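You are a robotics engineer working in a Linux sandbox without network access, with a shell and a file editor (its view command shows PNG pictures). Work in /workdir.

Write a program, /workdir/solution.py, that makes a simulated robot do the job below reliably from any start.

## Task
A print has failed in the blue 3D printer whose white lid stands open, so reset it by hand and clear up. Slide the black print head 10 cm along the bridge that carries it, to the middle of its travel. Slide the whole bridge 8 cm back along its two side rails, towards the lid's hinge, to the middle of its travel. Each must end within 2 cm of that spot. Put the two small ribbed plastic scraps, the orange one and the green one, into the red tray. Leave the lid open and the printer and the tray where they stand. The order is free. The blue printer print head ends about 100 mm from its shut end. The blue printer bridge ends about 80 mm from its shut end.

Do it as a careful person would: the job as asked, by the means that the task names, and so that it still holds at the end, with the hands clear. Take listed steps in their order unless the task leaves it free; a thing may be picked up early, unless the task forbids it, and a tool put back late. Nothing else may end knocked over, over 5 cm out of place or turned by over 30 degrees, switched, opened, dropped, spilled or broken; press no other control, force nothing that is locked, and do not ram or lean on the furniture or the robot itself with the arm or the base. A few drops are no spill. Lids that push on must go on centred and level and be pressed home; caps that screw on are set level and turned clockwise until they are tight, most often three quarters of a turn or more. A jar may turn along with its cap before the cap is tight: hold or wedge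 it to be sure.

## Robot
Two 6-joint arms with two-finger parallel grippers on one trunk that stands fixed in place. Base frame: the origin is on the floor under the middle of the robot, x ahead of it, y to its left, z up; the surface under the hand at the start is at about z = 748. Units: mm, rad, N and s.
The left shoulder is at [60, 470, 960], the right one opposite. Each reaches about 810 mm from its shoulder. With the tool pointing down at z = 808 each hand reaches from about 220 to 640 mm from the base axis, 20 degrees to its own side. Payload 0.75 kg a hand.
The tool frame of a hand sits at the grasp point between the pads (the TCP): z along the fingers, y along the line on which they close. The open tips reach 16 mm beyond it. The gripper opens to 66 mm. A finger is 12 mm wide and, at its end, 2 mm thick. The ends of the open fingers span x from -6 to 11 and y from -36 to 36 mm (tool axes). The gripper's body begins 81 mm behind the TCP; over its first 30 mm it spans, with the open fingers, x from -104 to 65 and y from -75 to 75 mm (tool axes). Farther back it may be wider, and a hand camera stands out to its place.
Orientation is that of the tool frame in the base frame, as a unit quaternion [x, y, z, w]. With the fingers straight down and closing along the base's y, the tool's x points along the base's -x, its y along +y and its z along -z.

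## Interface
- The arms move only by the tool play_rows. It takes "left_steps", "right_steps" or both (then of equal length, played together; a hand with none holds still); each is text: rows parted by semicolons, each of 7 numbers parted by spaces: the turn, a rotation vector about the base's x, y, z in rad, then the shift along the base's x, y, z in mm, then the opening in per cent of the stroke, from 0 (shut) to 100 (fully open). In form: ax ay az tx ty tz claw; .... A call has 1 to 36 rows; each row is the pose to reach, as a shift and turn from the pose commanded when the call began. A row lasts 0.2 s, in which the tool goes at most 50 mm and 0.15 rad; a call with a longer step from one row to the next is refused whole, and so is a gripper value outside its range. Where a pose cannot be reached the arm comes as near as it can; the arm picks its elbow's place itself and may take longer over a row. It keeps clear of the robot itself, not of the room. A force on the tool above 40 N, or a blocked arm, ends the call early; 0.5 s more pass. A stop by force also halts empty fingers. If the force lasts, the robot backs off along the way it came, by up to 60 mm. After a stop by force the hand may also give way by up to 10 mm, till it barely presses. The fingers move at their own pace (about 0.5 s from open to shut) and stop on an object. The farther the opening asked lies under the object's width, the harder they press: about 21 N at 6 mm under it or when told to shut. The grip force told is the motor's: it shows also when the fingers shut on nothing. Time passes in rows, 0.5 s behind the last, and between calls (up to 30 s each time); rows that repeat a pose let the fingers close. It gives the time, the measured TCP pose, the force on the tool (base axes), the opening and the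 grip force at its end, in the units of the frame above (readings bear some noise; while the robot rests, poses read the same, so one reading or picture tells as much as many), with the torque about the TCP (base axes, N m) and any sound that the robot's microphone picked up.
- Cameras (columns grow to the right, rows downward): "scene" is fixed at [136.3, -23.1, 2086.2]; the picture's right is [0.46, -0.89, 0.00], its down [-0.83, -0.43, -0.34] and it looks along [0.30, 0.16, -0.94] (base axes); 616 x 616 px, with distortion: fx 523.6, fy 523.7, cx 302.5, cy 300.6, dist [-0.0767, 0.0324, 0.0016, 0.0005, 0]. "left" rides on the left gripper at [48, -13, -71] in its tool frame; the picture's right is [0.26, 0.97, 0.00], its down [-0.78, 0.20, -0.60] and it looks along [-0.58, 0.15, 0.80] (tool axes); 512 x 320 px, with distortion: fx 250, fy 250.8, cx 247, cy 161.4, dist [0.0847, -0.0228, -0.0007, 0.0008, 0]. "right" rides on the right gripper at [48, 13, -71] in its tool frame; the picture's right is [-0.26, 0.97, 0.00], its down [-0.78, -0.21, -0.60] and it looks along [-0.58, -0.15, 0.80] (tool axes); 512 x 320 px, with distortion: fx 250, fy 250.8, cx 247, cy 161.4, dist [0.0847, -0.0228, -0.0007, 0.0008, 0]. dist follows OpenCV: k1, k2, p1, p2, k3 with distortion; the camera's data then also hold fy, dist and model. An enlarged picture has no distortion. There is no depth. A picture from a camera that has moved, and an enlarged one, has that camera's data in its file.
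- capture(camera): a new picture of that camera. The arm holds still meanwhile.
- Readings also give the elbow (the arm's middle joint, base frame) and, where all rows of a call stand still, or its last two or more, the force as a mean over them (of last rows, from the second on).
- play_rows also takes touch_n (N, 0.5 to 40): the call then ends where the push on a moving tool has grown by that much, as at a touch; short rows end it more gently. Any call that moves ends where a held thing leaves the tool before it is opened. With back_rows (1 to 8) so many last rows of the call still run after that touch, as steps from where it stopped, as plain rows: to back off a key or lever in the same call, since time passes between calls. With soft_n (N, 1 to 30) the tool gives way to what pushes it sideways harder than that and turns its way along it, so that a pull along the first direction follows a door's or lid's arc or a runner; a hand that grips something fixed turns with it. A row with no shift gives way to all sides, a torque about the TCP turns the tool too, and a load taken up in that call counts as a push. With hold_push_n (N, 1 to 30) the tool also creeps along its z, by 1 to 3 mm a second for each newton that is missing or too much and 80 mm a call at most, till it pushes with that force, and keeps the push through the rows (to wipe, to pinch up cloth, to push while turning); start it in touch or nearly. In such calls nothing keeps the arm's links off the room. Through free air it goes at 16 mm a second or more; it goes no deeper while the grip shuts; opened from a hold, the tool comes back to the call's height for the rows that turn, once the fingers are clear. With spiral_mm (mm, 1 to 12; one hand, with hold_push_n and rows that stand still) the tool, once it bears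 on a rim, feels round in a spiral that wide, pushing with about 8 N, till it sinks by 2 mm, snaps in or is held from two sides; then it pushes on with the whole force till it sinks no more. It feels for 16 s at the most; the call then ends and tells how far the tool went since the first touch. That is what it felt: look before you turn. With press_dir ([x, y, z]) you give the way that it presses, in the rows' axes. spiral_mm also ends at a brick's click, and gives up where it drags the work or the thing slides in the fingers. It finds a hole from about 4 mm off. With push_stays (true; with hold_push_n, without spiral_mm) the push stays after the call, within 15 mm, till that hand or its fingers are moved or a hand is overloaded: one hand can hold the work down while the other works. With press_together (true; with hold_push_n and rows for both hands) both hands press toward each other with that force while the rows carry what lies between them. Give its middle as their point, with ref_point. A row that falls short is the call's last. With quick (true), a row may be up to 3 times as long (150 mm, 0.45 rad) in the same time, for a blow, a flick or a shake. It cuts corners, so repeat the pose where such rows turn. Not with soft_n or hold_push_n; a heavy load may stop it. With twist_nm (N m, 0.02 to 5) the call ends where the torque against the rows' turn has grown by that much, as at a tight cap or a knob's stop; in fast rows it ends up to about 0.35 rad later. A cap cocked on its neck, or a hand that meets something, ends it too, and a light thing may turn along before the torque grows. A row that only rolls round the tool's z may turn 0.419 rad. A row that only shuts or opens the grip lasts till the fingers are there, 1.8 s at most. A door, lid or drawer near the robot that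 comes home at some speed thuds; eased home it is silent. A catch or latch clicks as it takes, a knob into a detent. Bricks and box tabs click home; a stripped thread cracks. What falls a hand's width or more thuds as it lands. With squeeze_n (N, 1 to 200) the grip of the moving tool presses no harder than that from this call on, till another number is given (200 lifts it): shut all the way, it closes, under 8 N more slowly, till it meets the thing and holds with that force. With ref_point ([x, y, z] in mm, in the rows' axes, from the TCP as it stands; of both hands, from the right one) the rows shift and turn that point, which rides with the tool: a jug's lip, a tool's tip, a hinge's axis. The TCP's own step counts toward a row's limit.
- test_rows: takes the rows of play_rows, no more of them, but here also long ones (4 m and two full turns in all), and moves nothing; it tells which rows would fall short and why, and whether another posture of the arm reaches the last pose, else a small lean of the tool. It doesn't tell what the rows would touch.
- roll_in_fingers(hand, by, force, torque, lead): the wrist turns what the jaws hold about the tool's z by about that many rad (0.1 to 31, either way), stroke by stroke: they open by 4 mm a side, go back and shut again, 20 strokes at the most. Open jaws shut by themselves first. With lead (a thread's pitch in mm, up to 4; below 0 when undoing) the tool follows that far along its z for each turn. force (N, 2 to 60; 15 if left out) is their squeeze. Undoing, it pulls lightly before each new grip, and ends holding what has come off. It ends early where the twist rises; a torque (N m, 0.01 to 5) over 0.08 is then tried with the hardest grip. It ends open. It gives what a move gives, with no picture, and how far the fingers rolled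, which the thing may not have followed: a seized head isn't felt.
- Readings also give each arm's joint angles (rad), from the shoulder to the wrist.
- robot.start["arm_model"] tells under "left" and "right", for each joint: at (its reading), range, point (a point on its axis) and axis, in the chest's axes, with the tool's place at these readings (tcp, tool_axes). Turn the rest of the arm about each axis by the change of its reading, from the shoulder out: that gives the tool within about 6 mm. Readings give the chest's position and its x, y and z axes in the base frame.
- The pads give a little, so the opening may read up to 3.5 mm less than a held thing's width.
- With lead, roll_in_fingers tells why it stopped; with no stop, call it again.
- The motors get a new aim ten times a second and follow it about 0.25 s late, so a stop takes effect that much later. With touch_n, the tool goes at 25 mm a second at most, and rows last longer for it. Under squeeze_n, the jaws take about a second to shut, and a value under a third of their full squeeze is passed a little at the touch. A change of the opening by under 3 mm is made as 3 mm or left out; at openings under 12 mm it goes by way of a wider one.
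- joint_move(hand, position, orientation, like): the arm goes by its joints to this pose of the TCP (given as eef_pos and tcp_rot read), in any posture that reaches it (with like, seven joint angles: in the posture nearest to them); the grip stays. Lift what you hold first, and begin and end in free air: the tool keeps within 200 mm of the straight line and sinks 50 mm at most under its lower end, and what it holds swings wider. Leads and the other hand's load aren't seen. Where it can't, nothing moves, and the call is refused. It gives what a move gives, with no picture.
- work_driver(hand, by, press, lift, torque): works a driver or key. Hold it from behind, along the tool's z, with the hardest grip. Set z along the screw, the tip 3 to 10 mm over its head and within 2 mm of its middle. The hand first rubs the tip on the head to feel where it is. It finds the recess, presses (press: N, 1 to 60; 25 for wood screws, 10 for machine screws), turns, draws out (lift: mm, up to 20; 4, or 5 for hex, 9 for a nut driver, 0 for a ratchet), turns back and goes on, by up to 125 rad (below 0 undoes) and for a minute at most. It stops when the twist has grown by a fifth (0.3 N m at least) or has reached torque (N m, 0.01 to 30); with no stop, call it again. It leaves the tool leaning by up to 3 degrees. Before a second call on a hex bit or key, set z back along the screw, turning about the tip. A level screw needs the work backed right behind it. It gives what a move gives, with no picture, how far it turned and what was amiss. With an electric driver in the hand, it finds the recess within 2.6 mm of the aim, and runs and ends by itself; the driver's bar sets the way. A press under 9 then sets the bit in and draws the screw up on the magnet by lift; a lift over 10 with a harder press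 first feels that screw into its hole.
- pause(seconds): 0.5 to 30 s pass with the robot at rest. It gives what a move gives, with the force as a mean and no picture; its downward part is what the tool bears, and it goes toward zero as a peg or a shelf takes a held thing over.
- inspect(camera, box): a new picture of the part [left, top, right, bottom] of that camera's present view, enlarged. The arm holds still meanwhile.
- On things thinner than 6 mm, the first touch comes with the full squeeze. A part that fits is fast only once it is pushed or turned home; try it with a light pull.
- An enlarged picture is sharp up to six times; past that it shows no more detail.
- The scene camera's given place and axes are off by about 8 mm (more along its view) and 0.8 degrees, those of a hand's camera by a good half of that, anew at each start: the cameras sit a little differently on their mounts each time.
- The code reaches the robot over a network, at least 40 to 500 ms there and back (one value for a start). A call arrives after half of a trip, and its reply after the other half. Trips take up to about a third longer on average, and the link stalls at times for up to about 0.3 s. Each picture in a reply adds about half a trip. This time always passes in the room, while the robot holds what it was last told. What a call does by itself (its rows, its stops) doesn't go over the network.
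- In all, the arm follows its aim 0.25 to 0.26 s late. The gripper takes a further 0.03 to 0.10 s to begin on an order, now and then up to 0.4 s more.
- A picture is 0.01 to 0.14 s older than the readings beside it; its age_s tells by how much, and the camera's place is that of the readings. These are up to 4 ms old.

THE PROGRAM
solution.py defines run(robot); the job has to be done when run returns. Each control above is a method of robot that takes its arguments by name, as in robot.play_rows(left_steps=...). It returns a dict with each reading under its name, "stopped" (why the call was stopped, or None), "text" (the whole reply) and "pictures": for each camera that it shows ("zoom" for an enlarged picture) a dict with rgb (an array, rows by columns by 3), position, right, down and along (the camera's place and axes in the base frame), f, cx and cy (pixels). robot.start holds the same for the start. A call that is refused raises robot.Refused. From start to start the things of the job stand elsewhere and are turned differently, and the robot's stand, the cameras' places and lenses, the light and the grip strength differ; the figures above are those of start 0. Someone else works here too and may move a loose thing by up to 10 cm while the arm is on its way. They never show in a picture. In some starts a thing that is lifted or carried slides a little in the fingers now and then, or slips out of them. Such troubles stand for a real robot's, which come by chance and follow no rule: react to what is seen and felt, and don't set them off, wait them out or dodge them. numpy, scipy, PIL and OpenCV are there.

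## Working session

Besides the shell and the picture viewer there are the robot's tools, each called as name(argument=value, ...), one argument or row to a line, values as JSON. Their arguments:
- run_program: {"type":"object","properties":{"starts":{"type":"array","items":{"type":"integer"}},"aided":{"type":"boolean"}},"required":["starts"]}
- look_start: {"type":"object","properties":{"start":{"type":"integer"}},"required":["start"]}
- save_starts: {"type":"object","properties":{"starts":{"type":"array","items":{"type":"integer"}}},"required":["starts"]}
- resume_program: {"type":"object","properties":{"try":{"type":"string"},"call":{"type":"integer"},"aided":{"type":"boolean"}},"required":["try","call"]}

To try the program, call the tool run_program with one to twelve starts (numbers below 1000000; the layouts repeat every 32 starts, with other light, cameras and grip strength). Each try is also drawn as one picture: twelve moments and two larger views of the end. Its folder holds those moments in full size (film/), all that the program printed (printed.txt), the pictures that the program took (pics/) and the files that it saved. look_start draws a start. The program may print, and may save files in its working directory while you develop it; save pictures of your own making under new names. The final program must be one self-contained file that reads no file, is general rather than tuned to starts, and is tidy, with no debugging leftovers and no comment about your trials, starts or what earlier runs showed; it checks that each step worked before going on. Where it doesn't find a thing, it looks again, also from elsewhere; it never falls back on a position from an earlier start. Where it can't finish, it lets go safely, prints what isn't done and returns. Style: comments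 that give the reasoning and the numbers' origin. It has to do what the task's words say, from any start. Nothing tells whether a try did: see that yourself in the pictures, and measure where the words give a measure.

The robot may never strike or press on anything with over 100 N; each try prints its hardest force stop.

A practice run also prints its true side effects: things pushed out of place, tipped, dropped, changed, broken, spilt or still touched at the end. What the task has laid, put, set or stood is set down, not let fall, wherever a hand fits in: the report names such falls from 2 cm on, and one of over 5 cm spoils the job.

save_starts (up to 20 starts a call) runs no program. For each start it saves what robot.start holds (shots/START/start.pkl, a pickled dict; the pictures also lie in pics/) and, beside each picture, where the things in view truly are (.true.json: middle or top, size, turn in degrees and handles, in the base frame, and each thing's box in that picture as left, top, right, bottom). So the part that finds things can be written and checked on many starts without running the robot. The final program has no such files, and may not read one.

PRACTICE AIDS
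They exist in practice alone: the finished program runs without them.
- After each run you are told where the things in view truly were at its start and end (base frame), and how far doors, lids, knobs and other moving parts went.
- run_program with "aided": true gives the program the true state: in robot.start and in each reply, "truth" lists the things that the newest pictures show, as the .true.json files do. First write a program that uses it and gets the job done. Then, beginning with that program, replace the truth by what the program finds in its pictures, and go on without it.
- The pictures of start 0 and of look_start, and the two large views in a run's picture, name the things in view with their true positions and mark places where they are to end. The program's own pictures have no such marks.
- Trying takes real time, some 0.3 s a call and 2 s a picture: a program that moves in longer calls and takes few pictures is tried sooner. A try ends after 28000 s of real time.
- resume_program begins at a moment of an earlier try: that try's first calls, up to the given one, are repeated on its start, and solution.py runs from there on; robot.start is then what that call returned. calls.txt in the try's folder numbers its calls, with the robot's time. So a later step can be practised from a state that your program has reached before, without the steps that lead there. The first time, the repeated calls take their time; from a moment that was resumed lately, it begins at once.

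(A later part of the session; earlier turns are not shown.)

```bash
cd /workdir && cat src/p2.py
```

```text
# ---------------------------------------------------------------------------------------------
# Seeing

# One open finger in tool axes, y counted outwards from its pad: a wedge that widens backwards.
FINGER = np.array([[-2, 0.3, 17], [8.5, 0.3, 17], [12.7, 10.9, -5], [-13.6, 3.2, -18],
                   [30, 6, -52], [26, 30, -52], [-25, 6, -52], [-25, 28, -52]])
FULL_OPENING, FULL_SQUEEZE = 66.0, 200


class View:
    """An undistorted picture, its camera, and how far that camera may be from its given pose."""

    def __init__(self, picture, pivot=None, shift=np.zeros(3)):
        self.eye = np.array(picture["position"], float) + shift
        axes = np.column_stack([picture[name] for name in ("right", "down", "along")])
        self.axes = Rotation.from_matrix(axes).as_matrix()
        self.focal = np.array([picture["f"], picture.get("fy", picture["f"])], float)
        self.centre = np.array([picture["cx"], picture["cy"]], float)
        # Given errors: the scene camera's about itself, a hand's about its TCP (the pivot).
        self.pivot = self.eye if pivot is None else pivot
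        self.spread = np.repeat([8.0, 0.011] if pivot is None else [5.0, 0.06], 3)
        rgb = np.asarray(picture["rgb"], np.float32)
        self.clear = np.ones(rgb.shape[:2], bool)       # pixels that show the room
        if picture.get("dist") is not None:
            lens = np.diag([*self.focal, 1.0])
            lens[:2, 2] = self.centre
            maps = cv2.initUndistortRectifyMap(lens, np.array(picture["dist"], float), None, lens,
                                               rgb.shape[1::-1], cv2.CV_32FC1)
            self.clear = cv2.remap(np.uint8(self.clear), *maps, cv2.INTER_NEAREST) > 0
            rgb = cv2.remap(rgb, *maps, cv2.INTER_LINEAR, borderMode=cv2.BORDER_REPLICATE)
        self.rgb = cv2.GaussianBlur(rgb, (0, 0), 0.7)
        # Log ratios of the channels ignore brightness; the 8 calms the grain of dark pixels.
        logs = np.log(self.rgb + 8)
        self.redness, self.yellowness = logs[..., 0] - logs[..., 1], logs[..., 1] - logs[..., 2]
        # The housing's blue is over 2.7 times its red; tinted greys stay under 1.6 times.
        self.blue = (self.redness + self.yellowness < -0.6) & (self.yellowness < -0.15)

    def moved(self, change):
        """This view with the camera shifted by change[:3] and turned by change[3:]."""
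        view, rotation = copy.copy(self), from_rotvec(change[3:])
        view.pivot = self.pivot + change[:3]
        view.eye = view.pivot + rotation @ (self.eye - self.pivot)
        view.axes, view.change = rotation @ self.axes, change
        return view

    def depth(self, points):
        return (points - self.eye) @ self.axes[:, 2]

    def project(self, points):
        """Pixels of points; those behind the camera land far outside the picture."""
        local = (points - self.eye) @ self.axes
        return self.centre + self.focal * local[..., :2] / np.maximum(local[..., 2:], 3.0)

    def on_level(self, pixels, z):
        """Where the pixels' rays meet the level z; very far off if they never do."""
        flat = (np.asarray(pixels, float) - self.centre) / self.focal
        rays = flat @ self.axes[:, :2].T + self.axes[:, 2]
        return self.eye + rays * (z - self.eye[2]) / np.minimum(rays[..., 2:], -1e-3)

    def cover(self, points, grow=0):
        """Mask of the convex body with these corners, grown by some pixels."""
        depth = self.depth(points) - 10
        front, back = depth > 0, depth <= 0
        mask = np.zeros(self.clear.shape, np.uint8)
        if front.any():
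            # Cut the body just before the lens, or corners behind it would project wrongly.
            share = (depth[front, None] / (depth[front, None] - depth[back]))[..., None]
            cuts = points[front, None] * (1 - share) + points[back] * share
            pixels = self.project(np.vstack([points[front], cuts.reshape(-1, 3)]))
            hull = cv2.convexHull(np.int32(np.round(pixels)))
            cv2.fillConvexPoly(mask, hull, 1)
            if grow:
                cv2.polylines(mask, [hull], True, 1, 2 * int(grow))
        return mask > 0


def lookup(image, pixels):
    """Interpolated values of an image at an array of pixels; 0 outside it."""
    places = np.float32(pixels).reshape(len(pixels), -1, 2)
    values = cv2.remap(np.float32(image), places, None, cv2.INTER_LINEAR)
    return values.reshape(pixels.shape[:-1] + image.shape[2:])


def edge_normals(view, points, directions, inside):
    """Pixels of edge points, and unit normals in the picture that point away from inside."""
    pixels = view.project(points)
    normals = (view.project(points + directions) - pixels)[..., ::-1] * [1, -1]
    inwards = view.project(points + 0.01 * (inside - points)) - pixels
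    normals *= -np.sign(np.sum(normals * inwards, -1, keepdims=True))
    return pixels, normals / (length(normals)[..., None] + 1e-9)


def find_edges(view, mask, seen, pixels, normals, reach):
    """Along each normal, where the mask ends for good. Gives offsets and which were found."""
    inner, outer = 3, 12
    steps = np.arange(-reach - inner, reach + outer + 1)
    lines = pixels[:, None] + steps[:, None] * normals[:, None]
    windows = [np.lib.stride_tricks.sliding_window_view(lookup(image, lines), inner + outer + 1, 1)
               for image in (mask & seen, seen)]
    outside = windows[0][..., inner + 1:]
    contrast = (windows[0][..., :inner].mean(-1)
                - 0.5 * outside[..., :inner].mean(-1) - 0.5 * outside.mean(-1))
    contrast *= windows[1][..., :2 * inner + 1].min(-1) > 0.99
    offsets = np.arange(-reach, reach + 1)
    best = np.argmax(contrast - 0.15 * np.abs(offsets) / reach, 1)
    found = contrast[np.arange(len(best)), best] > 0.6
    # A mask's border depends on its threshold; halfway between the two colours does not.
    across = offsets[best, None] + np.arange(-inner, inner + 1)
    colours = lookup(view.rgb, pixels[:, None] + across[..., None] * normals[:, None])
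    change = colours[:, :1] - colours[:, -1:]
    share = np.sum((colours - colours[:, -1:]) * change, -1) / (np.sum(change ** 2, -1) + 1e-6)
    return across[:, 0] - 0.5 + np.clip(share, 0, 1).sum(1), found


def fit_outline(view, prism, place, mask, seen):
    """Lays a prism's outline on the border of its mask, by moving both the thing and the camera,
    each as far as it is uncertain. Gives the better place and view, or None for a poor fit."""
    prior = np.zeros((10, 10))
    prior[:4, :4], prior[4:, 4:] = np.linalg.inv(place.covariance), np.diag(view.spread ** -2.0)
    middle = prism.corners.mean(0)
    distance = length(place.to_base(middle) - view.eye)
    doubt = np.hypot(np.sqrt(place.covariance[0, 0]), view.spread[0]) / distance
    widest = int(np.clip(2.2 * view.focal[0] * np.hypot(doubt, view.spread[3]), 12, 60))
    change = np.zeros(10)

    def state(values):
        return Place(place.pose + values[:4]), view.moved(values[4:])

    for reach in (widest, widest // 2, widest // 4 + 2, 5, 4):
        at, camera = state(change)
        points, directions = prism.outline(at.to_local(camera.eye), 6 * distance / view.focal[0])
        if not len(points):
            return None
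        pixels, normals = edge_normals(camera, at.to_base(points), directions @ at.axes.T,
                                       at.to_base(middle))
        ahead = camera.depth(at.to_base(points)) > 20
        offsets, found = find_edges(camera, mask, seen, pixels, normals, reach)
        found &= ahead
        if found.sum() < 12:
            return None
        expected = np.sum(ahead & (lookup(seen, pixels) > 0.99))
        targets = pixels + offsets[:, None] * normals

        def misses(values):
            at, camera = state(values)
            return np.sum((camera.project(at.to_base(points)) - targets) * normals, 1)[found]

        # Stray matches lose their weight step by step. Neighbouring points share their errors,
        # so each counts as uncertain by 2 px.
        for scale in np.geomspace(reach / 2, 1.2, 6):
            miss = misses(change)
            slopes = np.column_stack([misses(change + d) - miss for d in 1e-4 * np.eye(10)]) / 1e-4
            weighted = slopes.T / (1 + (miss / scale) ** 2) / 2.0 ** 2
            information = weighted @ slopes + prior
            change = change - np.linalg.solve(information, weighted @ miss + prior @ change)
    agreeing = np.sum(np.abs(misses(change)) < 2.0)
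    if agreeing < max(12, 0.4 * expected) or change @ prior @ change > 6.0 ** 2:
        return None
    at, camera = state(change)
    at.covariance = np.linalg.inv(information)[:4, :4]
    return at, camera


def best_cover(views, gains, prism, guesses):
    """The pose near one of the guesses at which the prism covers the most gain in the views."""
    def gain(pose):
        corners = Place(pose).to_base(prism.corners)
        return sum(image[view.cover(corners)].sum() for view, image in zip(views, gains))

    def climb(pose):
        best = gain(pose)
        for step in (24, 12, 6, 3):
            moves = np.diag([step, step, 0, step / length(prism.half)])[[0, 1, 3]]
            while True:
                tries = np.vstack([pose + moves, pose - moves])
                scores = [gain(other) for other in tries]
                if max(scores) <= best:
                    break
                best, pose = max(scores), tries[np.argmax(scores)]
        return best, pose

    leaders = sorted(np.array(guesses, float), key=gain)[-4:]
    return max(map(climb, leaders), key=lambda result: result[0])[1]


def fit_printer(view, printer):
    seen = view.clear & ~view.cover(printer.to_base(LID_CORNERS))
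    return fit_outline(view, PRINTER, printer, view.blue, seen)


def find_printer(views):
    """Searches the space before the robot for the outline that holds all the blue and little
    else. Dark things may stand in front of it, so they hardly count against it. The first view
    is the scene camera's; the hands are much nearer, so their pixels count less."""
    gains = [np.where(view.blue, 1.0, np.where(view.rgb.max(-1) > 60, -0.3, -0.03)) * view.clear
             * (1.0 if view is views[0] else 0.2) for view in views]
    guesses = itertools.product(range(400, 801, 80), range(-80, 801, 80), [TABLE_Z], [0.0])
    return Place(best_cover(views, gains, PRINTER, list(guesses)))


def find_head(view, printer, expected):
    """The print head's middle in the printer's frame, or None: where its body is black, the
    space beside it is not, and the bridge's white tube runs behind it."""
    # In their weakest channel, black parts have under 0.8 of the housing's blue, the tube more.
    brightness = view.rgb.min(-1) / np.median(view.rgb[view.blue, 2])
    colourless = ~view.blue & (view.yellowness < 0.4)
    white = colourless * np.clip((brightness - 0.8) / 0.45, 0, 1)
    black = colourless - white
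    spots = grid(range(-61, 146, 2), range(-75, 104, 2), [0])

    def share(image, points, along=1):
        pixels = view.project(printer.to_base((spots * [along, 1, 1])[:, None] + points))
        return lookup(view.clear * (image - 0.5), pixels).mean(1) + 0.5

    body = np.vstack([grid((-16, -5, 5, 16), (-16, -8, 8, 16), [HEAD_TOP]),
                      grid([-19], (-12, -5, 5, 16), (336, 342)),
                      grid([-15], (-14, -8, 0, 8), (308, 318))])
    beside = np.vstack([grid((-16, 0, 16), (24, 28), [HEAD_TOP]),
                        grid((24, 28), (-18, 12, 18), [HEAD_TOP + 2]),
                        grid((-26, -22), (-18, -3, 12, 18), [298])])
    fit = (share(black, body) - 0.7 * share(black, beside)
           + 0.5 * (share(white, TUBE, 0) - share(white, TUBE - [0, 8, 0], 0)))
    # The black block at the bridge's near end looks much alike, so far spots must fit better.
    best = np.argmax(fit - np.maximum(0, length(spots[:, :2] - expected) - 30) / 600)
    weights = np.maximum(0, fit - fit[best] + 0.1) * (length(spots - spots[best]) < 25)
    print('HEAD', weights @ spots[:, :2] / weights.sum() * [-1, 1] + [135, 68.5], 'fit %.2f' % fit[best], 'second %.2f' % fit[length(spots - spots[best]) > 25].max())  #DEV
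    return weights @ spots[:, :2] / weights.sum() if fit[best] > 0.6 else None


def table_colours(view, printer):
    """Masks of the table behind the printer: where it can be seen, is red or orange, is green."""
    rows, columns = np.indices(view.clear.shape)
    spots = printer.to_local(view.on_level(np.stack([columns, rows], -1), printer.foot[2] + 15))
    seen = view.clear & (length(spots[..., :2] - [50, -450]) < 520)     # all that an arm reaches
    for corners in (PRINTER.corners * [1, 1, 1.2] - 72 * UP, LID_CORNERS):
        seen &= ~view.cover(printer.to_base(corners), 2)
    wood = seen & (spots[..., 0] > -220) & (view.redness > 0) & (view.redness < 0.55)
    # The tray and the orange scrap are redder than the wood by at least 0.45 and 0.35.
    wood_redness = np.median(view.redness[wood]) if wood.sum() > 200 else 0.3
    red = view.redness > max(wood_redness + 0.27, 0.42)
    green = (view.redness < -0.22) & (view.yellowness > 0.1)
    seen &= red | green | (view.rgb.max(-1) > 50)       # the robot's black arms hide the rest
    return seen, red & seen, green & seen


def blobs(mask):
    """The pixels (column, row) of each connected patch of a mask, the largest first."""
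    count, labels, stats, _ = cv2.connectedComponentsWithStats(np.uint8(mask))
    areas = stats[:, cv2.CC_STAT_AREA]
    order = [i for i in np.argsort(-areas) if i and areas[i] >= 12][:12]
    return [np.argwhere(labels == i)[:, ::-1] for i in order]


def find_tray(view, printer):
    """The tray's place and the view as corrected by it, or None."""
    seen, red, _ = table_colours(view, printer)
    for pixels in blobs(red)[:1]:
        middle = view.on_level(pixels.mean(0), printer.foot[2] + 20) - 20 * UP
        guesses = [[*(middle + [x, y, 0]), yaw] for x in (-40, 0, 40) for y in (-40, 0, 40)
                   for yaw in np.arange(0, np.pi, np.pi / 8)]
        tray = Place(best_cover([view], [2.0 * red - seen], TRAY, guesses), (20, 20, 4, 0.2))
        # A scrap would fill under a twentieth of the tray's outline.
        if len(pixels) > 0.12 * view.cover(tray.to_base(TRAY.corners)).sum():
            return fit_outline(view, TRAY, tray, red, seen)
    return None


class Scrap(Place):
    """A scrap as a box on one of its faces; size is along its own x and y, and upwards."""

    def __init__(self, pose, size, scale, misfit):
        super().__init__(pose)
        self.size, self.scale, self.misfit = size, scale, misfit


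def fit_scrap(view, pixels, level):
    """The box on this level whose outline is most like the patch's, by width in 24 directions."""
    directions = turn(2, np.arange(24) * np.pi / 12)[:, :2, 0]
    extent = np.max(pixels @ directions.T, 0) + 0.5
    fits = []
    # A scrap mostly lies on a broad face, so another one has to fit clearly better.
    for face, handicap in (([0, 1, 2], 1.0), ([0, 2, 1], 1.5), ([1, 2, 0], 2.0)):
        size = SCRAP_SIZE[face]
        middle = view.on_level(pixels.mean(0), level + size[2] / 2)
        for yaw in np.radians(np.arange(0, 180, 4)):
            corners = middle + box_corners(-size / 2, size / 2) @ turn(2, yaw).T
            model = np.max((view.project(corners) - view.project(middle)) @ directions.T, 0)
            terms = np.c_[directions, model]
            *pixel, scale = solution = np.linalg.lstsq(terms, extent, rcond=None)[0]
            misfit = handicap * np.std(terms @ solution - extent) / (scale * model.mean())
            foot = view.on_level(pixel, middle[2]) - size[2] / 2 * UP
            fits.append(Scrap([*foot, yaw], size, scale, misfit))
    return min(fits, key=lambda scrap: scrap.misfit + 0.05 * abs(np.log(scrap.scale)))


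def in_tray(tray, point):
    return tray is not None and bool(np.all(np.abs(tray.to_local(point)[:2]) < TRAY.half))


def find_scrap(view, printer, tray, colour):
    """The scrap of this colour on the table or in the tray, or None."""
    _, red, green = table_colours(view, printer)
    mask = green if colour == "green" else red
    if tray is not None and colour == "orange":
        tray_pixels = red & view.cover(tray.to_base(TRAY.corners))
        if tray_pixels.sum() > 300:
            # The scrap is yellower than the tray by 0.27 or more.
            mask = mask & (view.yellowness > np.percentile(view.yellowness[tray_pixels], 30) + 0.17)
    mask = cv2.morphologyEx(np.uint8(mask), cv2.MORPH_CLOSE, np.ones((3, 3)))   # joins the ribs
    mask = cv2.morphologyEx(mask, cv2.MORPH_OPEN, np.ones((3, 3)))
    scraps = []
    for pixels in blobs(mask):
        inside = in_tray(tray, view.on_level(pixels.mean(0), printer.foot[2] + 12))
        scrap = fit_scrap(view, pixels, printer.foot[2] + inside * TRAY_FLOOR)
        if 0.6 < scrap.scale < 1.4 and scrap.misfit < 0.12:
            scraps.append(scrap)
    return min(scraps, key=lambda scrap: 4 * scrap.misfit + abs(np.log(scrap.scale)), default=None)


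def mount_error(pictures):
    """How far a hand's camera sits from its given place, in tool axes: the shift that lays the
    outline of the open fingertips on edges in all the pictures (view, TCP position, tool axes)."""
    points, directions = sample_edges(FINGER[[[0, 1], [1, 2], [0, 3]]], 2.0)

    def contrast(shifts):
        total = 0
        for (view, position, axes), side in itertools.product(pictures, (-1, 1)):
            frame = (axes * [1, side, 1]).T
            tips = position + (points + [0, FULL_OPENING / 2, 0]) @ frame
            _, normals = edge_normals(view, tips, directions @ frame, tips.mean(0))
            pixels = view.project(tips - (shifts @ axes.T)[:, None])
            logs = np.log(view.rgb + 8)
            step = lookup(logs, pixels + 1.5 * normals) - lookup(logs, pixels - 1.5 * normals)
            # The fingers are black, so beside them at least one channel is brighter.
            total = total + np.tanh(step.max(-1)).mean(1) / (2 * len(pictures))
        return total - 0.0001 * length(shifts) ** 2

    # It is off by about 3 mm across its view and twice that along it.
    view, _, axes = pictures[0]
    best = np.zeros(3)
    for steps in (np.arange(-10, 10.1, 1.0), np.arange(-1.5, 1.6, 0.25)):
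        shifts = best + grid(steps, steps, 2 * steps) @ view.axes.T @ axes
        best = shifts[np.argmax(contrast(shifts))]
    return best
```

```bash
cd /workdir && cat src/p3.py
```

```text
# ---------------------------------------------------------------------------------------------
# Moving

# Link lengths and the upper arm's kink, from the robot's arm model. The joint ranges are cut so
# that neither elbow nor wrist gets straight, and the arm does not fold onto itself.
UPPER_ARM, FOREARM, HAND, KINK = 305.9, 300.0, 199.7, 0.1956
JOINT_LOW = np.array([-2.2, -1.1, KINK + 0.34, -2.9, 0.2, -2.9])
JOINT_HIGH = np.array([2.2, 1.2, 2.65, 2.9, 2.17, 2.9])
FOLDED = np.array([-0.7, 1.9, 0.0, 1.94])       # joints 2 to 5 with the hand drawn in
FRICTION = np.array([2, 17, 6, 2, 4, 3]) / 1000     # the measured angles that it holds joints back

# The arm as balls. Finger and hand: x, y, z in tool axes and radius. Forearm: share and radius.
FINGER_BALLS = np.array([[3, 1, 12, 5], [2, 4, 0, 8], [2, 8, -17, 14],
                         [-10, 15, -45, 17], [14, 15, -45, 17]], float)
HAND_BALLS = np.array([[0, y, -87, 23] for y in (-58, -30, 0, 30, 58)]
                      + [[52, 14, -80, 15], [-65, 0, -115, 30], [-95, 0, -115, 30]]
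                      + [[0, 0, -120, 35], [0, 0, -160, 35], [0, 0, -200, 40]], float)
FOREARM_BALLS = np.array([[0, 52], [0.2, 30], [0.35, 26], [0.5, 26], [0.7, 45], [0.85, 35]])


def tool_axes(heading, tilt, lean=0.0, roll=0.0):
    """Fingers down, tilted towards the heading, leant to its side, rolled about themselves."""
    return turn(2, heading) @ turn(0, lean) @ turn(1, np.pi - np.asarray(tilt)) @ turn(2, roll)


class Room:
    """Boxes to keep clear of, each with the berth that it should be given."""

    def __init__(self):
        self.boxes, self.berths = [], []

    def add(self, low, high, berth, origin=np.zeros(3), axes=np.eye(3)):
        low, high = np.array(low, float), np.array(high, float)
        self.boxes.append((origin + axes @ (low + high) / 2, axes, (high - low) / 2))
        self.berths.append(berth)

    def freedom(self, centres, radii):
        """How far each set of balls is from each box, in berths; negative where they meet."""
        gaps = []
        for middle, axes, half in self.boxes:
            beyond = np.abs((centres - middle) @ axes) - half
            gap = length(np.maximum(beyond, 0)) + np.minimum(beyond.max(-1), 0) - radii
            gaps.append(gap.min(-1))
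        return np.stack(gaps, -1) / self.berths


def crowding(freedom):
    return np.sum(np.maximum(0, 1 - freedom) ** 3, -1)


class ArmModel:
    """Kinematics and shape of one arm. Postures are six joint angles; the methods take stacks."""

    def __init__(self, hand):
        self.hand, self.side = hand, 1.0 if hand == "left" else -1.0
        self.shoulder = np.array([60.0, 470.0 * self.side, 960.0])

    def heading(self, points):
        offsets = points - self.shoulder
        return np.arctan2(offsets[..., 1], offsets[..., 0])

    def forward(self, posture):
        """Elbow, wrist, TCP and tool axes."""
        q = np.moveaxis(posture, -1, 0)
        elbow = self.shoulder + UPPER_ARM * (turn(2, q[0]) @ turn(1, q[1] + KINK))[..., 2]
        forearm = turn(2, q[0]) @ turn(1, q[1] + q[2])
        wrist = elbow + FOREARM * forearm[..., 2]
        axes = forearm @ turn(2, q[3]) @ turn(1, q[4]) @ turn(2, q[5])
        return elbow, wrist, wrist + HAND * axes[..., 2], axes

    def inverse(self, position, axes):
        """The elbow-up posture for a pose, and its least angle to spare in any joint's range."""
        wrist = position - HAND * axes[..., 2] - self.shoulder
        cosine = (length(wrist) ** 2 - UPPER_ARM ** 2 - FOREARM ** 2) / (2 * UPPER_ARM * FOREARM)
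        bend = np.arccos(np.clip(cosine, -1, 1))
        swing = np.arctan2(wrist[..., 1], wrist[..., 0])
        slope = (np.arctan2(length(wrist[..., :2]), wrist[..., 2])
                 - np.arctan2(FOREARM * np.sin(bend), UPPER_ARM + FOREARM * np.cos(bend)))
        rest = turn(1, -slope - bend) @ turn(2, -swing) @ axes
        posture = np.stack([swing, slope - KINK, bend + KINK,
                            np.arctan2(rest[..., 1, 2], rest[..., 0, 2]),
                            np.arccos(np.clip(rest[..., 2, 2], -1, 1)),
                            np.arctan2(rest[..., 2, 1], -rest[..., 2, 0])], -1)
        return posture, np.minimum(posture - JOINT_LOW, JOINT_HIGH - posture).min(-1)

    def balls(self, posture, opening):
        elbow, wrist, position, axes = self.forward(posture)
        hand = np.vstack([FINGER_BALLS, FINGER_BALLS * [1, -1, 1, 1],
                          HAND_BALLS * [1, -self.side, 1, 1]])
        sides = np.repeat([1, -1, 0], [len(FINGER_BALLS), len(FINGER_BALLS), len(HAND_BALLS)])
        local = hand[:, :3] + np.multiply.outer(opening, np.outer(sides, [0, 0.5, 0]))
        centres = [position[..., None, :] + local @ np.swapaxes(axes, -1, -2),
                   elbow[..., None, :] + FOREARM_BALLS[:, :1] * (wrist - elbow)[..., None, :]]
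        return np.concatenate(centres, -2), np.r_[hand[:, 3], FOREARM_BALLS[:, 1]]

    def strain(self, room, positions, axes, opening):
        """A cost for each pose: 0 at ease, near 1 at the end of a joint's range or of the room,
        infinite beyond."""
        postures, spare = self.inverse(positions, axes)
        costs = np.where(spare > 0, np.maximum(0, 1 - spare / 0.3) ** 2, np.inf)
        opening = np.broadcast_to(opening, spare.shape)
        freedom = room.freedom(*self.balls(postures[spare > 0], opening[spare > 0]))
        costs[spare > 0] += np.where(freedom.min(-1) > 0, 2 * crowding(freedom), np.inf)
        return costs

    def straight(self, start, position, axes):
        """Postures along the straight way to a pose, or None if the joints cannot follow it."""
        _, _, here, here_axes = self.forward(start)
        shares = np.linspace(0, 1, 300)[:, None]
        postures, spare = self.inverse(
            here + shares * (position - here),
            from_rotvec(shares * to_rotvec(axes @ here_axes.T)) @ here_axes)
        smooth = np.abs(np.diff(postures, axis=0)).max() < 0.05
        return postures if smooth and spare.min() > min(spare[0], 0) - 0.08 else None

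    def plan(self, room, start, position, axes, opening):
        """Postures along a short way to a pose that keeps its distance. Where the straight way
        does not, three postures in between are improved by random trials."""
        def string(corners, count):
            shares = np.linspace(0, 4, 4 * count + 1)
            return np.maximum(0, 1 - np.abs(shares[:, None] - np.arange(5))) @ corners

        def cost(corners):
            postures = string(corners, 10)
            centres, radii = self.balls(postures, opening)
            steps = (length(np.diff(centres, axis=-3)).mean(-1)
                     + 50 * length(np.diff(postures, axis=-2)))
            crowded = crowding(room.freedom(centres, radii))
            return np.sum(steps * (1 + 15 * (crowded[..., 1:] + crowded[..., :-1])), -1)

        def keeps_off(postures, berths):
            """A way may come as near to a thing as its own ends must."""
            freedom = room.freedom(*self.balls(postures, opening))
            return np.all(freedom > np.minimum(berths, freedom[[0, -1]].min(0) - 0.1))

        goal, spare = self.inverse(position, axes)
        if spare < -0.08:
            raise Trouble(f"the {self.hand} arm does not reach that far")
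        postures = self.straight(start, position, axes)
        if postures is not None and keeps_off(postures, 0.7):
            return postures
        random = np.random.default_rng(0)
        direct = np.linspace(start, goal, 5)
        folded = direct[[0, 0, 2, 4, 4]]
        folded[1:4, 1:5] = FOLDED
        for boldness in (0.3, 0.6, 1.0):
            ways = []
            for corners in (direct, folded):
                for spread in np.geomspace(boldness, 0.03, 20):
                    tries = np.repeat(corners[None], 24, 0)
                    nudges = random.normal(0, spread, (23, 3, 6)) * (random.random((23, 3, 6)) < 0.4)
                    tries[1:, 1:4] = np.clip(tries[1:, 1:4] + nudges, JOINT_LOW, JOINT_HIGH)
                    corners = tries[np.argmin(cost(tries))]
                if keeps_off(string(corners, 60), 0.25):
                    ways.append(corners)
            if ways:
                return string(min(ways, key=cost), 150)
        raise Trouble(f"the {self.hand} arm has no free way")


class Arm(ArmModel):
    """Drives one arm. Each joint is off its command by its sag, which is learnt from the
    readings, and by its friction against the way it turns. The commands lead by both."""

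    def __init__(self, robot, hand):
        super().__init__(hand)
        self.robot = robot
        self.read(robot.start)
        self.aim, self.sag, self.claw = self.posture, np.zeros(6), 100.0
        self.mount, self.finger_pictures = np.zeros(3), []

    def read(self, reply):
        # The third of the seven readings is always 0, and the left arm mirrors the right.
        angles = np.delete(reply[f"{self.hand}_joint angles"], 2)
        self.posture = angles * [-self.side, 1, 1, -self.side, 1, -self.side]
        self.position = np.array(reply[f"{self.hand}_eef_pos"])
        self.axes = Rotation.from_quat(reply[f"{self.hand}_tcp_rot"]).as_matrix()
        self.width = reply[f"{self.hand}_grip_width"]

    def play(self, aims, **options):
        """Sends postures as rows, so few to a call that it turns by less than half a turn."""
        for part in np.array_split(aims, np.ceil(len(aims) / 22)):
            _, _, positions, axes = self.forward(np.vstack([self.aim, part]))
            rows = np.c_[to_rotvec(axes[1:] @ axes[0].T), positions[1:] - positions[0],
                         np.full(len(part), self.claw)]
            steps = "; ".join(" ".join(f"{value:.4f}" for value in row) for row in rows)
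            try:
                reply = self.robot.play_rows(**{f"{self.hand}_steps": steps}, **options)
            except self.robot.Refused as refusal:
                raise Trouble(str(refusal)) from refusal
            self.read(reply)
            if reply["stopped"]:
                self.aim = self.posture + self.sag      # a stop leaves the joints slack
                raise Trouble(reply["stopped"])
            self.aim = part[-1]

    def follow(self, postures, pace, free=True):
        """Goes along closely spaced postures at pace mm a row. Only free moves tell the sag."""
        aims, lead = [self.aim], self.aim - postures[0] - self.sag
        for posture, change in zip(postures[1:], np.diff(postures, axis=0)):
            lead += np.clip(FRICTION * np.sign(change) - lead, -4 * abs(change), 4 * abs(change))
            aims.append(posture + self.sag + lead)
        _, _, positions, axes = self.forward(np.array(aims))
        rows = np.cumsum(np.r_[0, np.maximum(length(np.diff(positions, axis=0)) / pace,
                                             angle_between(axes[1:], axes[:-1]) / 0.13)])
        marks = np.linspace(0, rows[-1], int(rows[-1]) + 2)[1:]
        self.play(np.column_stack([np.interp(marks, rows, joint) for joint in np.transpose(aims)]))
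        if free:
            # A joint that has only begun to turn back may be held anywhere within its friction.
            lag = self.aim - self.posture
            held = np.clip(lag - self.sag, -FRICTION, FRICTION)
            self.sag = lag - np.where(np.isclose(abs(lead), FRICTION), lead, held)

    def move(self, position, axes, pace=12.0, free=True):
        postures = self.straight(self.posture, position, axes)
        if postures is None:
            raise Trouble(f"the {self.hand} arm cannot go straight there")
        self.follow(postures, pace, free)

    def settle(self, position, axes, tolerance):
        """Moves straight to a pose in free air, again while the reading falls short of it."""
        for _ in range(3):
            if length(position - self.position) > tolerance:
                self.move(position, axes)

    def approach(self, position, axes, tolerance):
        """Settles without overshooting: the first half of the way tells the lags for the rest."""
        self.settle((self.position + position) / 2, axes, 10)
        self.settle(position, axes, tolerance)

    def travel(self, room, position, axes, tolerance=15.0, pace=30.0):
        self.follow(self.plan(room, self.posture, position, axes, self.width), pace)
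        self.settle(position, axes, tolerance)

    def drag(self, position):
        """Moves the TCP straight by tilting the hand about its closing line, while the elbow
        all but stands. Folding a stretched arm instead would add the friction of shoulder and
        elbow to a reading of some 30 N, and any load would then trip the force stop."""
        _, wrist, here, axes = self.forward(self.posture)
        tilts = np.linspace(-0.4, 0.8, 25)
        postures = []
        for share in np.linspace(0, 1, 200):
            point = here + share * (position - here)
            spans = length(point - HAND * (axes @ turn(1, tilts))[..., 2] - self.shoulder)
            tilt = np.interp(length(wrist - self.shoulder) + 2 * share ** 0.3, spans, tilts)
            postures.append(self.inverse(point, axes @ turn(1, tilt))[0])
        self.follow(np.array(postures), pace=8, free=False)

    def lower(self, position, axes, doubt):
        """Goes down in small steps until the hand stands on something, which it should do
        within doubt of this pose. Gives the height of the TCP there."""
        self.approach(position + doubt * UP, axes, 3)
        for depth in np.arange(3 - doubt, doubt + 9, 3):
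            height = self.position[2]
            self.move(position - depth * UP, axes, pace=4, free=False)
            if height - self.position[2] < 1 and self.position[2] > position[2] - depth + 4:
                self.play(np.array([self.posture + self.sag]))      # rest there without pressing
                return height
        raise Trouble("the hand meets nothing under it")

    def withdraw(self, height=50.0):
        """Lifts the hand without stretching the arm any farther."""
        wrist = self.forward(self.posture)[1] - self.shoulder
        shrink = np.sqrt(length(wrist) ** 2 - (wrist[2] + height) ** 2) / length(wrist[:2])
        inwards = wrist * [1, 1, 0] * min(0.0, shrink - 1) if length(wrist) > 550 else 0.0
        self.settle(self.position + height * UP + inwards, self.axes, 8)

    def grip(self, opening, squeeze=FULL_SQUEEZE):
        """Moves the fingers, unless they are there. Under a light squeeze they take longer."""
        claw = float(np.clip(100 * opening / FULL_OPENING, 0, 100))
        if claw != self.claw or abs(opening - self.width) > 3:
            self.claw = claw
            self.play(np.array([self.aim] * (2 if squeeze == FULL_SQUEEZE else 6)),
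                      squeeze_n=squeeze)

    def view(self, picture):
        """The hand's picture with its camera's true place, and the fingers masked out."""
        if self.width > FULL_OPENING - 1:
            self.finger_pictures.append((View(picture, self.position), self.position, self.axes))
            self.mount = mount_error(self.finger_pictures[-6:])
        view = View(picture, self.position, self.axes @ self.mount)
        for side in (-1, 1):
            finger = (FINGER + [0, self.width / 2, 0]) * [1, side, 1]
            view.clear &= ~view.cover(self.position + finger @ self.axes.T, 6)
        return view

    def look(self):
        return self.view(self.robot.capture(camera=self.hand)["pictures"][self.hand])
```

```bash
cd /workdir && cat src/p4.py
```

```text
# ---------------------------------------------------------------------------------------------
# The job

COLOURS = ("orange", "green")
PINCH = np.array([3.0, 0.0, 9.0])   # a scrap's middle in tool axes, with the tips on the table
FINGERTIP = np.array([3.0, 0.0, 17.0])
SIGHT = np.array([-0.58, 0.0, 0.8])     # the way that a hand's camera looks, in tool axes
LIFT, OVER_RIM = 40.0, 50.0         # scraps are carried low, so that a slip is a short fall
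TABLE_CORNERS = box_corners((-300, -680, 0), (260, -180, 40))   # where the arms reach the table
LOOKOUTS = (-160, 50, 500), (-120, 90, 470), (-220, 10, 520)    # in the printer's frame

# Tilts are in degrees; the width is that of the rods or the head, together with the tube.
Grip = collections.namedtuple("Grip", "least_tilt opening width")
BRIDGE_GRIP, HEAD_GRIP = Grip(30, 54, 31), Grip(40, FULL_OPENING, 46)
# The tube stays behind as the head slides, rubs on a finger and wedges the fingers apart with
# its bow. So the head is held lightly, and a long way is made in two strokes.
HEAD_SQUEEZES = 6, 10, 4, 16


class Job:
    def __init__(self, robot):
        self.robot = robot
        self.left, self.right = self.arms = [Arm(robot, "left"), Arm(robot, "right")]
        self.scene, self.scene_error = View(robot.start["pictures"]["scene"]), np.zeros(6)
        self.first_views = [self.scene] + [arm.view(robot.start["pictures"][arm.hand])
                                           for arm in self.arms]
        self.printer, self.head = find_printer(self.first_views), HEAD_GOAL + HEAD_TRAVEL
        self.head_miss, self.squeezes = np.inf, collections.deque(HEAD_SQUEEZES)
        self.tray, self.scraps = None, {}

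    def room(self, without=None, into_tray=False):
        """All that is known to be in the way, but for the scrap that is being handled."""
        room, printer, tray = Room(), self.printer, self.tray
        room.add((-300, -620, 0), (175, 620, 840), 45)                      # the robot's beam
        for arm in self.arms:
            room.add((-65, -65, -200), (65, 65, 55), 45, arm.shoulder)
        # The table is set 8 mm low, as fingertips may touch it.
        room.add((0, -2000, 0), (2000, 2000, printer.foot[2] - 8), 30)
        room.add((*-PRINTER.half, 0), (*PRINTER.half, PRINTER.high), 50, printer.foot, printer.axes)
        room.add(*LID_BOX, 60, printer.to_base(LID_HINGE), printer.axes @ LID_AXES)
        if into_tray:
            for axis, side in itertools.product((0, 1), (-1, 1)):
                wall = np.array([[*-TRAY.half, 0], [*TRAY.half, TRAY.high]])
                wall[:, axis] = np.sort(side * (TRAY.half[axis] - np.array([0, TRAY_FLOOR])))
                room.add(*wall, 14, tray.foot, tray.axes)
        elif tray is not None:
            room.add((*-TRAY.half, 0), (*TRAY.half, TRAY.high), 35, tray.foot, tray.axes)
        for colour, scrap in self.scraps.items():
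            if colour != without:
                room.add(scrap.size * [-0.5, -0.5, 0], scrap.size * [0.5, 0.5, 1], 25,
                         scrap.foot, scrap.axes)
        return room

    def park(self, arm):
        """Draws the hand in, turned away from the printer."""
        posture = np.array([-1.2 if arm is self.left else 0.0, *FOLDED, 0.0])
        _, _, position, axes = arm.forward(posture)
        if length(position - arm.position) > 130:
            arm.travel(self.room(), position, axes, tolerance=60)

    def let_go(self):
        """Opens the hands, and lifts them off whatever they are close to."""
        for arm in self.arms:
            with contextlib.suppress(Trouble):
                arm.grip(FULL_OPENING)
                if self.room().freedom(*arm.balls(arm.posture, arm.width)).min() < 0.4:
                    arm.withdraw()

    def persist(self, step, tries):
        """Repeats a step until it reports that it is done. Tells whether it came to that."""
        for _ in range(tries):
            try:
                if step():
                    return True
            except Trouble as trouble:
                print(f"Setback: {trouble}")
                self.let_go()
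        return False

    # The printer

    def locate_printer(self):
        """Finds the printer from afar and then from close by. Cameras tell its height poorly,
        so the shut fingertips feel for it on a corner post."""
        arm = self.left
        fits = (fit_printer(view, Place(self.printer.pose)) for view in self.first_views)
        fit = next(filter(None, fits), None)
        if fit is None:
            self.park(arm)
            self.scene = View(self.robot.capture(camera="scene")["pictures"]["scene"])
            self.first_views = [self.scene, arm.look()]
            self.printer = find_printer(self.first_views)
            return False
        self.printer = fit[0]
        print('printer', self.printer.pose * [1, 1, 1, 57.3])  #DEV
        for spot in (-270, 60, 520), LOOKOUTS[0]:
            self.go_over_printer(spot)
            self.look_at_printer()
        axes = tool_axes(self.printer.yaw, 0.15)
        position = self.printer.to_base(POST) - axes @ FINGERTIP
        arm.grip(0)
        arm.travel(self.room(), position + 35 * UP, axes)
        self.printer.set_height(self.printer.foot[2] + arm.lower(position, axes, 12) - position[2])
        print('printer touched', self.printer.pose * [1, 1, 1, 57.3])  #DEV
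        arm.withdraw()
        arm.grip(FULL_OPENING)
        return True

    def go_over_printer(self, spot):
        """Takes the left hand's camera to this spot, or as near to it as the arm is at ease."""
        back, down, tilt = grid(range(0, 91, 15), range(0, 61, 15), (0.25, 0.35, 0.45)).T
        positions = self.printer.to_base(spot - np.c_[back, 0 * back, down])
        axes = tool_axes(self.printer.yaw, tilt)
        best = np.argmin(self.left.strain(self.room(), positions, axes, FULL_OPENING)
                         + tilt + (back + down) / 200)
        self.left.travel(self.room(), positions[best], axes[best], tolerance=25)

    def look_at_printer(self):
        """Corrects the printer's place by the housing's outline in a new picture. Gives the
        head's place in the printer, if it is seen, and how far the hand is from its reading."""
        fit = fit_printer(self.left.look(), self.printer)
        if fit is None:
            print('no fit')  #DEV
            return None, np.zeros(3)
        self.printer, view = fit
        print('printer', self.printer.pose * [1, 1, 1, 57.3], 'cam', view.change * np.repeat([1, 57.3], 3), 'mount', self.left.mount)  #DEV
        return find_head(view, self.printer, self.head), view.change[:3]

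    def locate_head(self):
        for spot in LOOKOUTS:
            self.go_over_printer(spot)
            head, _ = self.look_at_printer()
            if head is not None:
                return head
        raise Trouble("the print head is not to be seen")

    def gantry_pose(self, spot, least_tilt):
        """Cost and pose of the most upright grip across the bridge that the left arm reaches."""
        tilt, skew = np.radians(grid(np.arange(least_tilt, 59, 2), (0, -5, -10, 5))).T
        axes = tool_axes(self.printer.yaw + skew, tilt)
        position = self.printer.to_base(spot)
        _, spare = self.left.inverse(position + 3 * UP, axes)
        costs = tilt + abs(skew) + np.interp(spare, (-0.4, 0.15, 0.3), (1.9, 0.06, 0.0))
        best = np.argmin(costs)
        print('gantry', np.degrees([tilt[best], skew[best]]), 'spare %.2f' % spare[best])  #DEV
        return costs[best], position, axes[best]

    def slide(self, grip, spot, shift, squeeze):
        """Takes hold at this spot of the gantry, and shifts it along x and then along y."""
        arm = self.left
        _, position, axes = self.gantry_pose(spot, grip.least_tilt)
        above = 25 * UP - 25 * axes[:, 2]
        arm.travel(self.room(), position + above, axes, tolerance=10)
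        # A finger that came down on the gantry would press it down, so aim again from here.
        head, error = self.look_at_printer()
        if head is None or abs(head[1] - self.head[1]) > 20:
            raise Trouble("the bridge is not under the hand")
        position = self.printer.to_base(np.add(spot, (0, head[1] - self.head[1] - error[1], 0)))
        arm.settle(position + above / 2, axes, 6)
        arm.grip(grip.opening)
        arm.settle(position, axes, 4)
        arm.grip(0, squeeze)
        print('width', arm.width)  #DEV
        if abs(arm.width - grip.width) > 11:
            raise Trouble("the fingers have missed their hold on the gantry")
        goal = np.r_[arm.position[:2], position[2]]
        for direction, distance in zip(self.printer.axes.T, shift):
            aim = goal = goal + distance * direction
            for _ in range(3):      # the load holds the hand back, so aim on by what is missing
                if min(abs(distance), abs((goal - arm.position) @ direction)) > 4:
                    arm.drag(aim)
                    aim = aim + direction * np.clip((goal - arm.position) @ direction, -12, 12)
        self.head = self.head + shift
        arm.grip(grip.opening)
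        arm.withdraw()
        arm.grip(FULL_OPENING)

    def reset_printer(self):
        """Looks where the head stands, and takes it one stroke nearer to its goal."""
        x, y = self.head = self.locate_head()
        miss, last_miss = HEAD_GOAL - self.head, self.head_miss
        if abs(miss).max() < 10:        # half of what the task allows; the rest is for the camera
            return True
        self.head_miss = length(miss)
        if self.head_miss > last_miss - 8:      # no headway, so try the next squeeze
            self.squeezes.rotate(-1)
        # The bridge goes first, as there is little room for the hand beside the door. It stops
        # halfway if the head would otherwise get out of reach.
        stop = min(HEAD_GOAL[1], HEAD_GOAL[1] + HEAD_TRAVEL[1] / 2, key=lambda level: level / 500
                   + self.gantry_pose((x - 15, level, HEAD_TOP), HEAD_GRIP.least_tilt)[0])
        if miss[0] < -65 and y > stop + 20:
            self.slide(BRIDGE_GRIP, (-35, y - 6, 340), (0, stop - y), FULL_SQUEEZE)
        elif miss[0] < -65:
            self.slide(HEAD_GRIP, (x - 17, y - 1, HEAD_TOP), (miss[0] / 2, 0), self.squeezes[0])
        else:
            self.slide(HEAD_GRIP, (x - 10, y - 3, HEAD_TOP - 4), miss, self.squeezes[0])
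        return False

    # The scraps

    def align_scene(self):
        """Learns the scene camera's error from the printer, which the hand has seen closely."""
        fit = fit_printer(self.enlarge(PRINTER.corners), self.printer)
        if fit is not None:
            self.scene_error = fit[1].change

    def enlarge(self, corners):
        """A new scene picture of just these points of the printer's frame."""
        pixels = self.scene.project(self.printer.to_base(corners))
        limit = np.array(self.scene.clear.shape[::-1])
        half = min(np.ptp(pixels, axis=0).max() / 2 + 15, limit.min() / 2)
        middle = np.clip((pixels.min(0) + pixels.max(0)) / 2, half, limit - half)
        box = [int(value) for value in (*(middle - half), *(middle + half))]
        picture = self.robot.inspect(camera="scene", box=box)["pictures"]["zoom"]
        return View(picture).moved(self.scene_error)

    def note(self, view):
        """Takes the places of the tray and the scraps from a view, as far as it shows them."""
        fit = find_tray(view, self.printer)
        if fit is not None:
            self.tray, view = fit
            print('tray', self.tray.pose * [1, 1, 1, 57.3])  #DEV
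        for colour in COLOURS:
            scrap = find_scrap(view, self.printer, self.tray, colour)
            if scrap is not None:
                self.scraps[colour] = scrap
                print(colour, scrap.pose * [1, 1, 1, 57.3], scrap.size, 'scale %.2f misfit %.3f' % (scrap.scale, scrap.misfit))  #DEV

    def look_down_at(self, spot):
        """A picture of a spot on the table by the hand that gets there best."""
        offers = []
        for arm in self.arms:
            heading, tilt, distance = grid(np.arange(-1.0, 1.1, 0.25), (0, 0.2, 0.4, 0.6, 0.8),
                                           (150, 220, 300)).T
            axes = tool_axes(arm.heading(spot) + heading, tilt)
            positions = spot - distance[:, None] * (axes @ [-0.15, 0, 1])
            costs = arm.strain(self.room(), positions, axes, FULL_OPENING) + tilt - distance / 400
            best = np.argmin(costs)
            offers.append((costs[best], arm, positions[best], axes[best]))
        _, arm, position, axes = min(offers, key=lambda offer: offer[0])
        self.take_turn(arm)
        arm.travel(self.room(), position, axes, tolerance=30)
        return arm.look()

    def take_turn(self, arm):
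        self.park(self.right if arm is self.left else self.left)

    def search(self, colour):
        """Finds the tray and a scrap anew: with the scene camera, or else with the hands'."""
        last = self.scraps.pop(colour, None)
        self.stand_back()
        self.note(self.enlarge(TABLE_CORNERS))
        spots = [thing.foot for thing in (last, self.tray) if thing is not None]
        spots.extend(self.printer.to_base(grid((-170, 0), (-280, -430, -600), [0])))
        while self.tray is None or colour not in self.scraps:
            if not spots:
                raise Trouble(f"the tray or the {colour} scrap is not to be found")
            self.note(self.look_down_at(spots.pop(0)))
        return self.scraps[colour]

    def best_grasp(self, arm, colour, like, loyalty):
        """Cost, pose and opening for a grip on two sides of a scrap, preferably with axes like
        the given ones. Near a wall it may be skewed, off the middle or less open."""
        scrap, room = self.scraps[colour], self.room(colour)

        def poses(values):
            side, skew, tilt, lean, along, opening = values.T
            heading = scrap.yaw + np.floor(side) * np.pi / 2 + skew
            axes = tool_axes(heading, tilt, lean)
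            offsets = np.c_[along * np.cos(heading), along * np.sin(heading),
                            9 + opening / 2 * abs(lean)]
            return scrap.foot + offsets - axes @ PINCH, axes

        def cost(values):
            side, skew, tilt, lean, along, opening = values.T
            positions, axes = poses(values)
            stages = [(positions, opening), (positions + LIFT * UP, opening)]
            stages.extend((positions - back * axes[..., 2], FULL_OPENING) for back in (50, 120))
            slack = opening - scrap.size[1 - np.intp(side) % 2]
            return (np.mean([arm.strain(room, at, axes, width) for at, width in stages], 0)
                    + np.interp(slack, (8, 12, 24, 44), (9, 0.8, 0.25, 0)) + abs(along) / 20
                    + 2 * abs(skew) + abs(lean) + 5 * lean ** 2 + 0.3 * tilt ** 2
                    + loyalty * angle_between(axes, like))

        least, values = cheapest(cost, (0, -0.3, -0.5, -0.3, -7, 32), (3.99, 0.3, 1, 0.3, 7, 66))
        (position,), (axes,) = poses(values[None])
        print('grasp', arm.hand, 'cost %.2f' % least, values * [1, 57.3, 57.3, 57.3, 1, 1])  #DEV
        return least, position, axes, values[-1]

    def best_release(self, arm, colour, taker=None, hold=None):
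        """Cost and pose for setting a scrap down, and the gap left under it where the tray's rim
        stops the hand. It goes into the tray, or else onto the table for the taker to pick up.
        hold is the scrap's axes in the tool's."""
        size, room = self.scraps[colour].size, self.room(colour, into_tray=taker is None)
        opening = 16 + (SCRAP_SIZE[1] if hold is None else arm.width)
        # On the table it stays clear of the near edge and of the printer's cord.
        place, level, low, high = ((self.tray, TRAY_FLOOR, 33 - TRAY.half, TRAY.half - 33)
                                   if taker is None else
                                   (self.printer, 0.0, (-190, -700), (0, -320)))

        def poses(values):
            x, y, gap, heading, tilt, roll = values.T
            spots = place.to_base(np.c_[x, y, np.full(len(x), level)])
            axes = tool_axes(arm.heading(spots) + heading, tilt, roll=roll)
            upright = np.tile(UP, (len(x), 1)) if hold is None else (axes @ hold)[:, 2]
            positions = spots + np.outer(gap + abs(upright) @ size / 2, UP) - axes @ PINCH
            return spots, positions, axes, upright[:, 2]

        def cost(values):
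            _, _, gap, _, tilt, roll = values.T
            spots, positions, axes, upright = poses(values)
            above = positions + np.outer(OVER_RIM - gap, UP)
            if taker is None:
                awkward = np.sum(np.maximum(0, 55 - TRAY.half + abs(values[:, :2])) ** 2, 1) / 2000
            else:
                awkward = length(spots - taker.shoulder) / 200 + taker.strain(
                    room, spots + 17 * UP, tool_axes(taker.heading(spots), 0.25), 2 * FULL_OPENING)
            return (awkward + np.interp(gap, (0, 12, 20, 36), (0, 0.7, 1.8, 3.0))
                    + sum(arm.strain(room, at, axes, opening) for at in (positions, above))
                    + 0.3 * tilt ** 2 + 0.05 * abs(roll) + 2 * (1 - upright))

        least, values = cheapest(cost, (*low, 0, -1.0, 0.0, -1.5), (*high, 36, 1.1, 1.0, 1.5))
        _, (position,), (axes,), _ = poses(values[None])
        if np.isfinite(least): print('release', arm.hand, 'cost %.2f' % least, values * [1, 1, 1, 57.3, 57.3, 57.3], 'bend %.2f' % (arm.inverse(position, axes)[0][2] - KINK), np.int32(room.freedom(*arm.balls(arm.inverse(position, axes)[0], opening))[3:] * room.berths[3:]))  #DEV
        return least, position, axes, values[2]

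    def pick(self, arm, colour, like):
        """Goes to a scrap by the hand's camera, grips and lifts it. Gives its axes in the tool's."""
        cost, position, axes, opening = self.best_grasp(arm, colour, like, 0.3)
        for distance in (120, 50, 50, 50, 50, 50):
            arm.travel(self.room(colour), position - distance * axes[:, 2], axes, distance / 5)
            scrap = find_scrap(arm.look(), self.printer, self.tray, colour)
            if scrap is None:
                raise Trouble(f"the {colour} scrap is no longer there")
            print(colour, scrap.pose * [1, 1, 1, 57.3], scrap.size, 'scale %.2f misfit %.3f' % (scrap.scale, scrap.misfit), 'mount', arm.mount)  #DEV
            self.scraps[colour] = scrap
            cost, position, axes, opening = self.best_grasp(arm, colour, axes, 1.0)
            if np.isinf(cost):
                raise Trouble(f"the {colour} scrap is out of this hand's reach")
            if (length(position - 50 * axes[:, 2] - arm.position) < 14
                    and angle_between(axes, arm.axes) < 0.25):
                break
        else:
            raise Trouble(f"the hand does not get over the {colour} scrap")
        arm.grip(opening)
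        arm.lower(position, axes, 5)
        arm.grip(0)
        self.check_hold(arm)
        arm.settle(arm.position + LIFT * UP, axes, 8)
        self.check_hold(arm)
        return axes.T @ scrap.axes

    @staticmethod
    def check_hold(arm):
        if arm.claw > 0 or not SCRAP_SIZE.min() - 6 < arm.width < SCRAP_SIZE.max() + 10:
            raise Trouble("the scrap is not in the fingers")

    def face_tray(self, arm, colour, hold):
        """Carries a scrap to just before the tray's wall, where the hand's camera has most of
        the tray in view, and measures the tray from there."""
        _, position, axes, gap = self.best_release(arm, colour, None, hold)
        sight = axes @ SIGHT * [1, 1, 0]
        line = position - np.outer(range(0, 260, 5), sight / length(sight))
        outside = np.max(abs(self.tray.to_local(line)[:, :2]) - TRAY.half, 1) > 45
        arm.travel(self.room(colour), line[np.argmax(outside)] + (OVER_RIM - gap) * UP, axes, 8, 20)
        view = arm.look()
        seen, red, _ = table_colours(view, self.printer)
        seen &= ~view.cover(arm.position + (PINCH + box_corners([-17] * 3, [17] * 3)) @ arm.axes.T)
        fit = (fit_outline(view, TRAY, Place(self.tray.pose, (12, 12, 1, 0.04)), red, seen)
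               or find_tray(self.enlarge(TABLE_CORNERS), self.printer))
        before, self.tray = self.tray, fit and fit[0]
        if fit: print('tray', self.tray.pose * [1, 1, 1, 57.3], 'cam', fit[1].change * np.repeat([1, 57.3], 3), 'sd', np.sqrt(np.diag(self.tray.covariance))[:2])  #DEV
        if self.tray is None or length(self.tray.foot - before.foot) > 30:
            raise Trouble("the tray is no longer there")

    def set_down(self, arm, colour, taker, hold):
        if taker is None:
            self.face_tray(arm, colour, hold)
        cost, position, axes, gap = self.best_release(arm, colour, taker, hold)
        if np.isinf(cost):
            raise Trouble("there is no place for the scrap within reach")
        above = position + (OVER_RIM - gap) * UP
        arm.travel(self.room(colour, into_tray=taker is None), above, axes, 6, pace=20)
        self.check_hold(arm)
        if gap > 3:
            arm.approach(position, axes, 4)
        else:
            arm.lower(position, axes, 5)
        arm.grip(arm.width + 16)
        del self.scraps[colour]
        arm.settle(above, axes, 12)
        arm.travel(self.room(), above - 50 * axes[:, 2], axes)
        arm.grip(FULL_OPENING)

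    def move_scrap(self, colour):
        """Takes a scrap to the tray, or to where the arm that reaches the tray can take it."""
        plans = []
        releases = {arm: self.best_release(arm, colour) for arm in self.arms}
        for arm in self.arms:
            grasp_cost = self.best_grasp(arm, colour, releases[arm][2], 0.0)[0]
            plans.extend((grasp_cost + releases[taker][0] + 2.0 * (taker is not arm), arm, taker)
                         for taker in self.arms)
        cost, arm, taker = min(plans, key=lambda plan: plan[0])
        if np.isinf(cost):
            raise Trouble(f"the tray or the {colour} scrap is out of reach")
        self.take_turn(arm)
        hold = self.pick(arm, colour, releases[arm][2])
        for _ in range(3):
            try:
                if self.tray is not None:
                    return self.set_down(arm, colour, None if taker is arm else taker, hold)
            except Trouble as trouble:
                print(f"Setback: {trouble}")
                self.check_hold(arm)
        return self.set_down(arm, colour, arm, hold)    # back onto the table, not let fall

    def clear_up(self, colour):
        """Looks where a scrap lies, and moves it on unless that is in the tray."""
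        scrap = self.search(colour)
        if in_tray(self.tray, scrap.foot):
            return True
        self.move_scrap(colour)
        return False

    def stand_back(self):
        for arm in self.arms:
            self.park(arm)
        return True


def run(robot):
    job = Job(robot)
    if not job.persist(job.locate_printer, 3):
        print("Nothing is done: the printer was not found.")
        return
    if not job.persist(job.reset_printer, 12):
        print("Not done: the print head and the bridge are not at the middle of their travel.")
    job.persist(job.stand_back, 3)
    job.align_scene()
    for colour in COLOURS:
        if not job.persist(lambda: job.clear_up(colour), 8):
            print(f"Not done: the {colour} scrap is not in the tray.")
    if not job.persist(job.stand_back, 3):
        print("Not done: the hands are not drawn back.")
```

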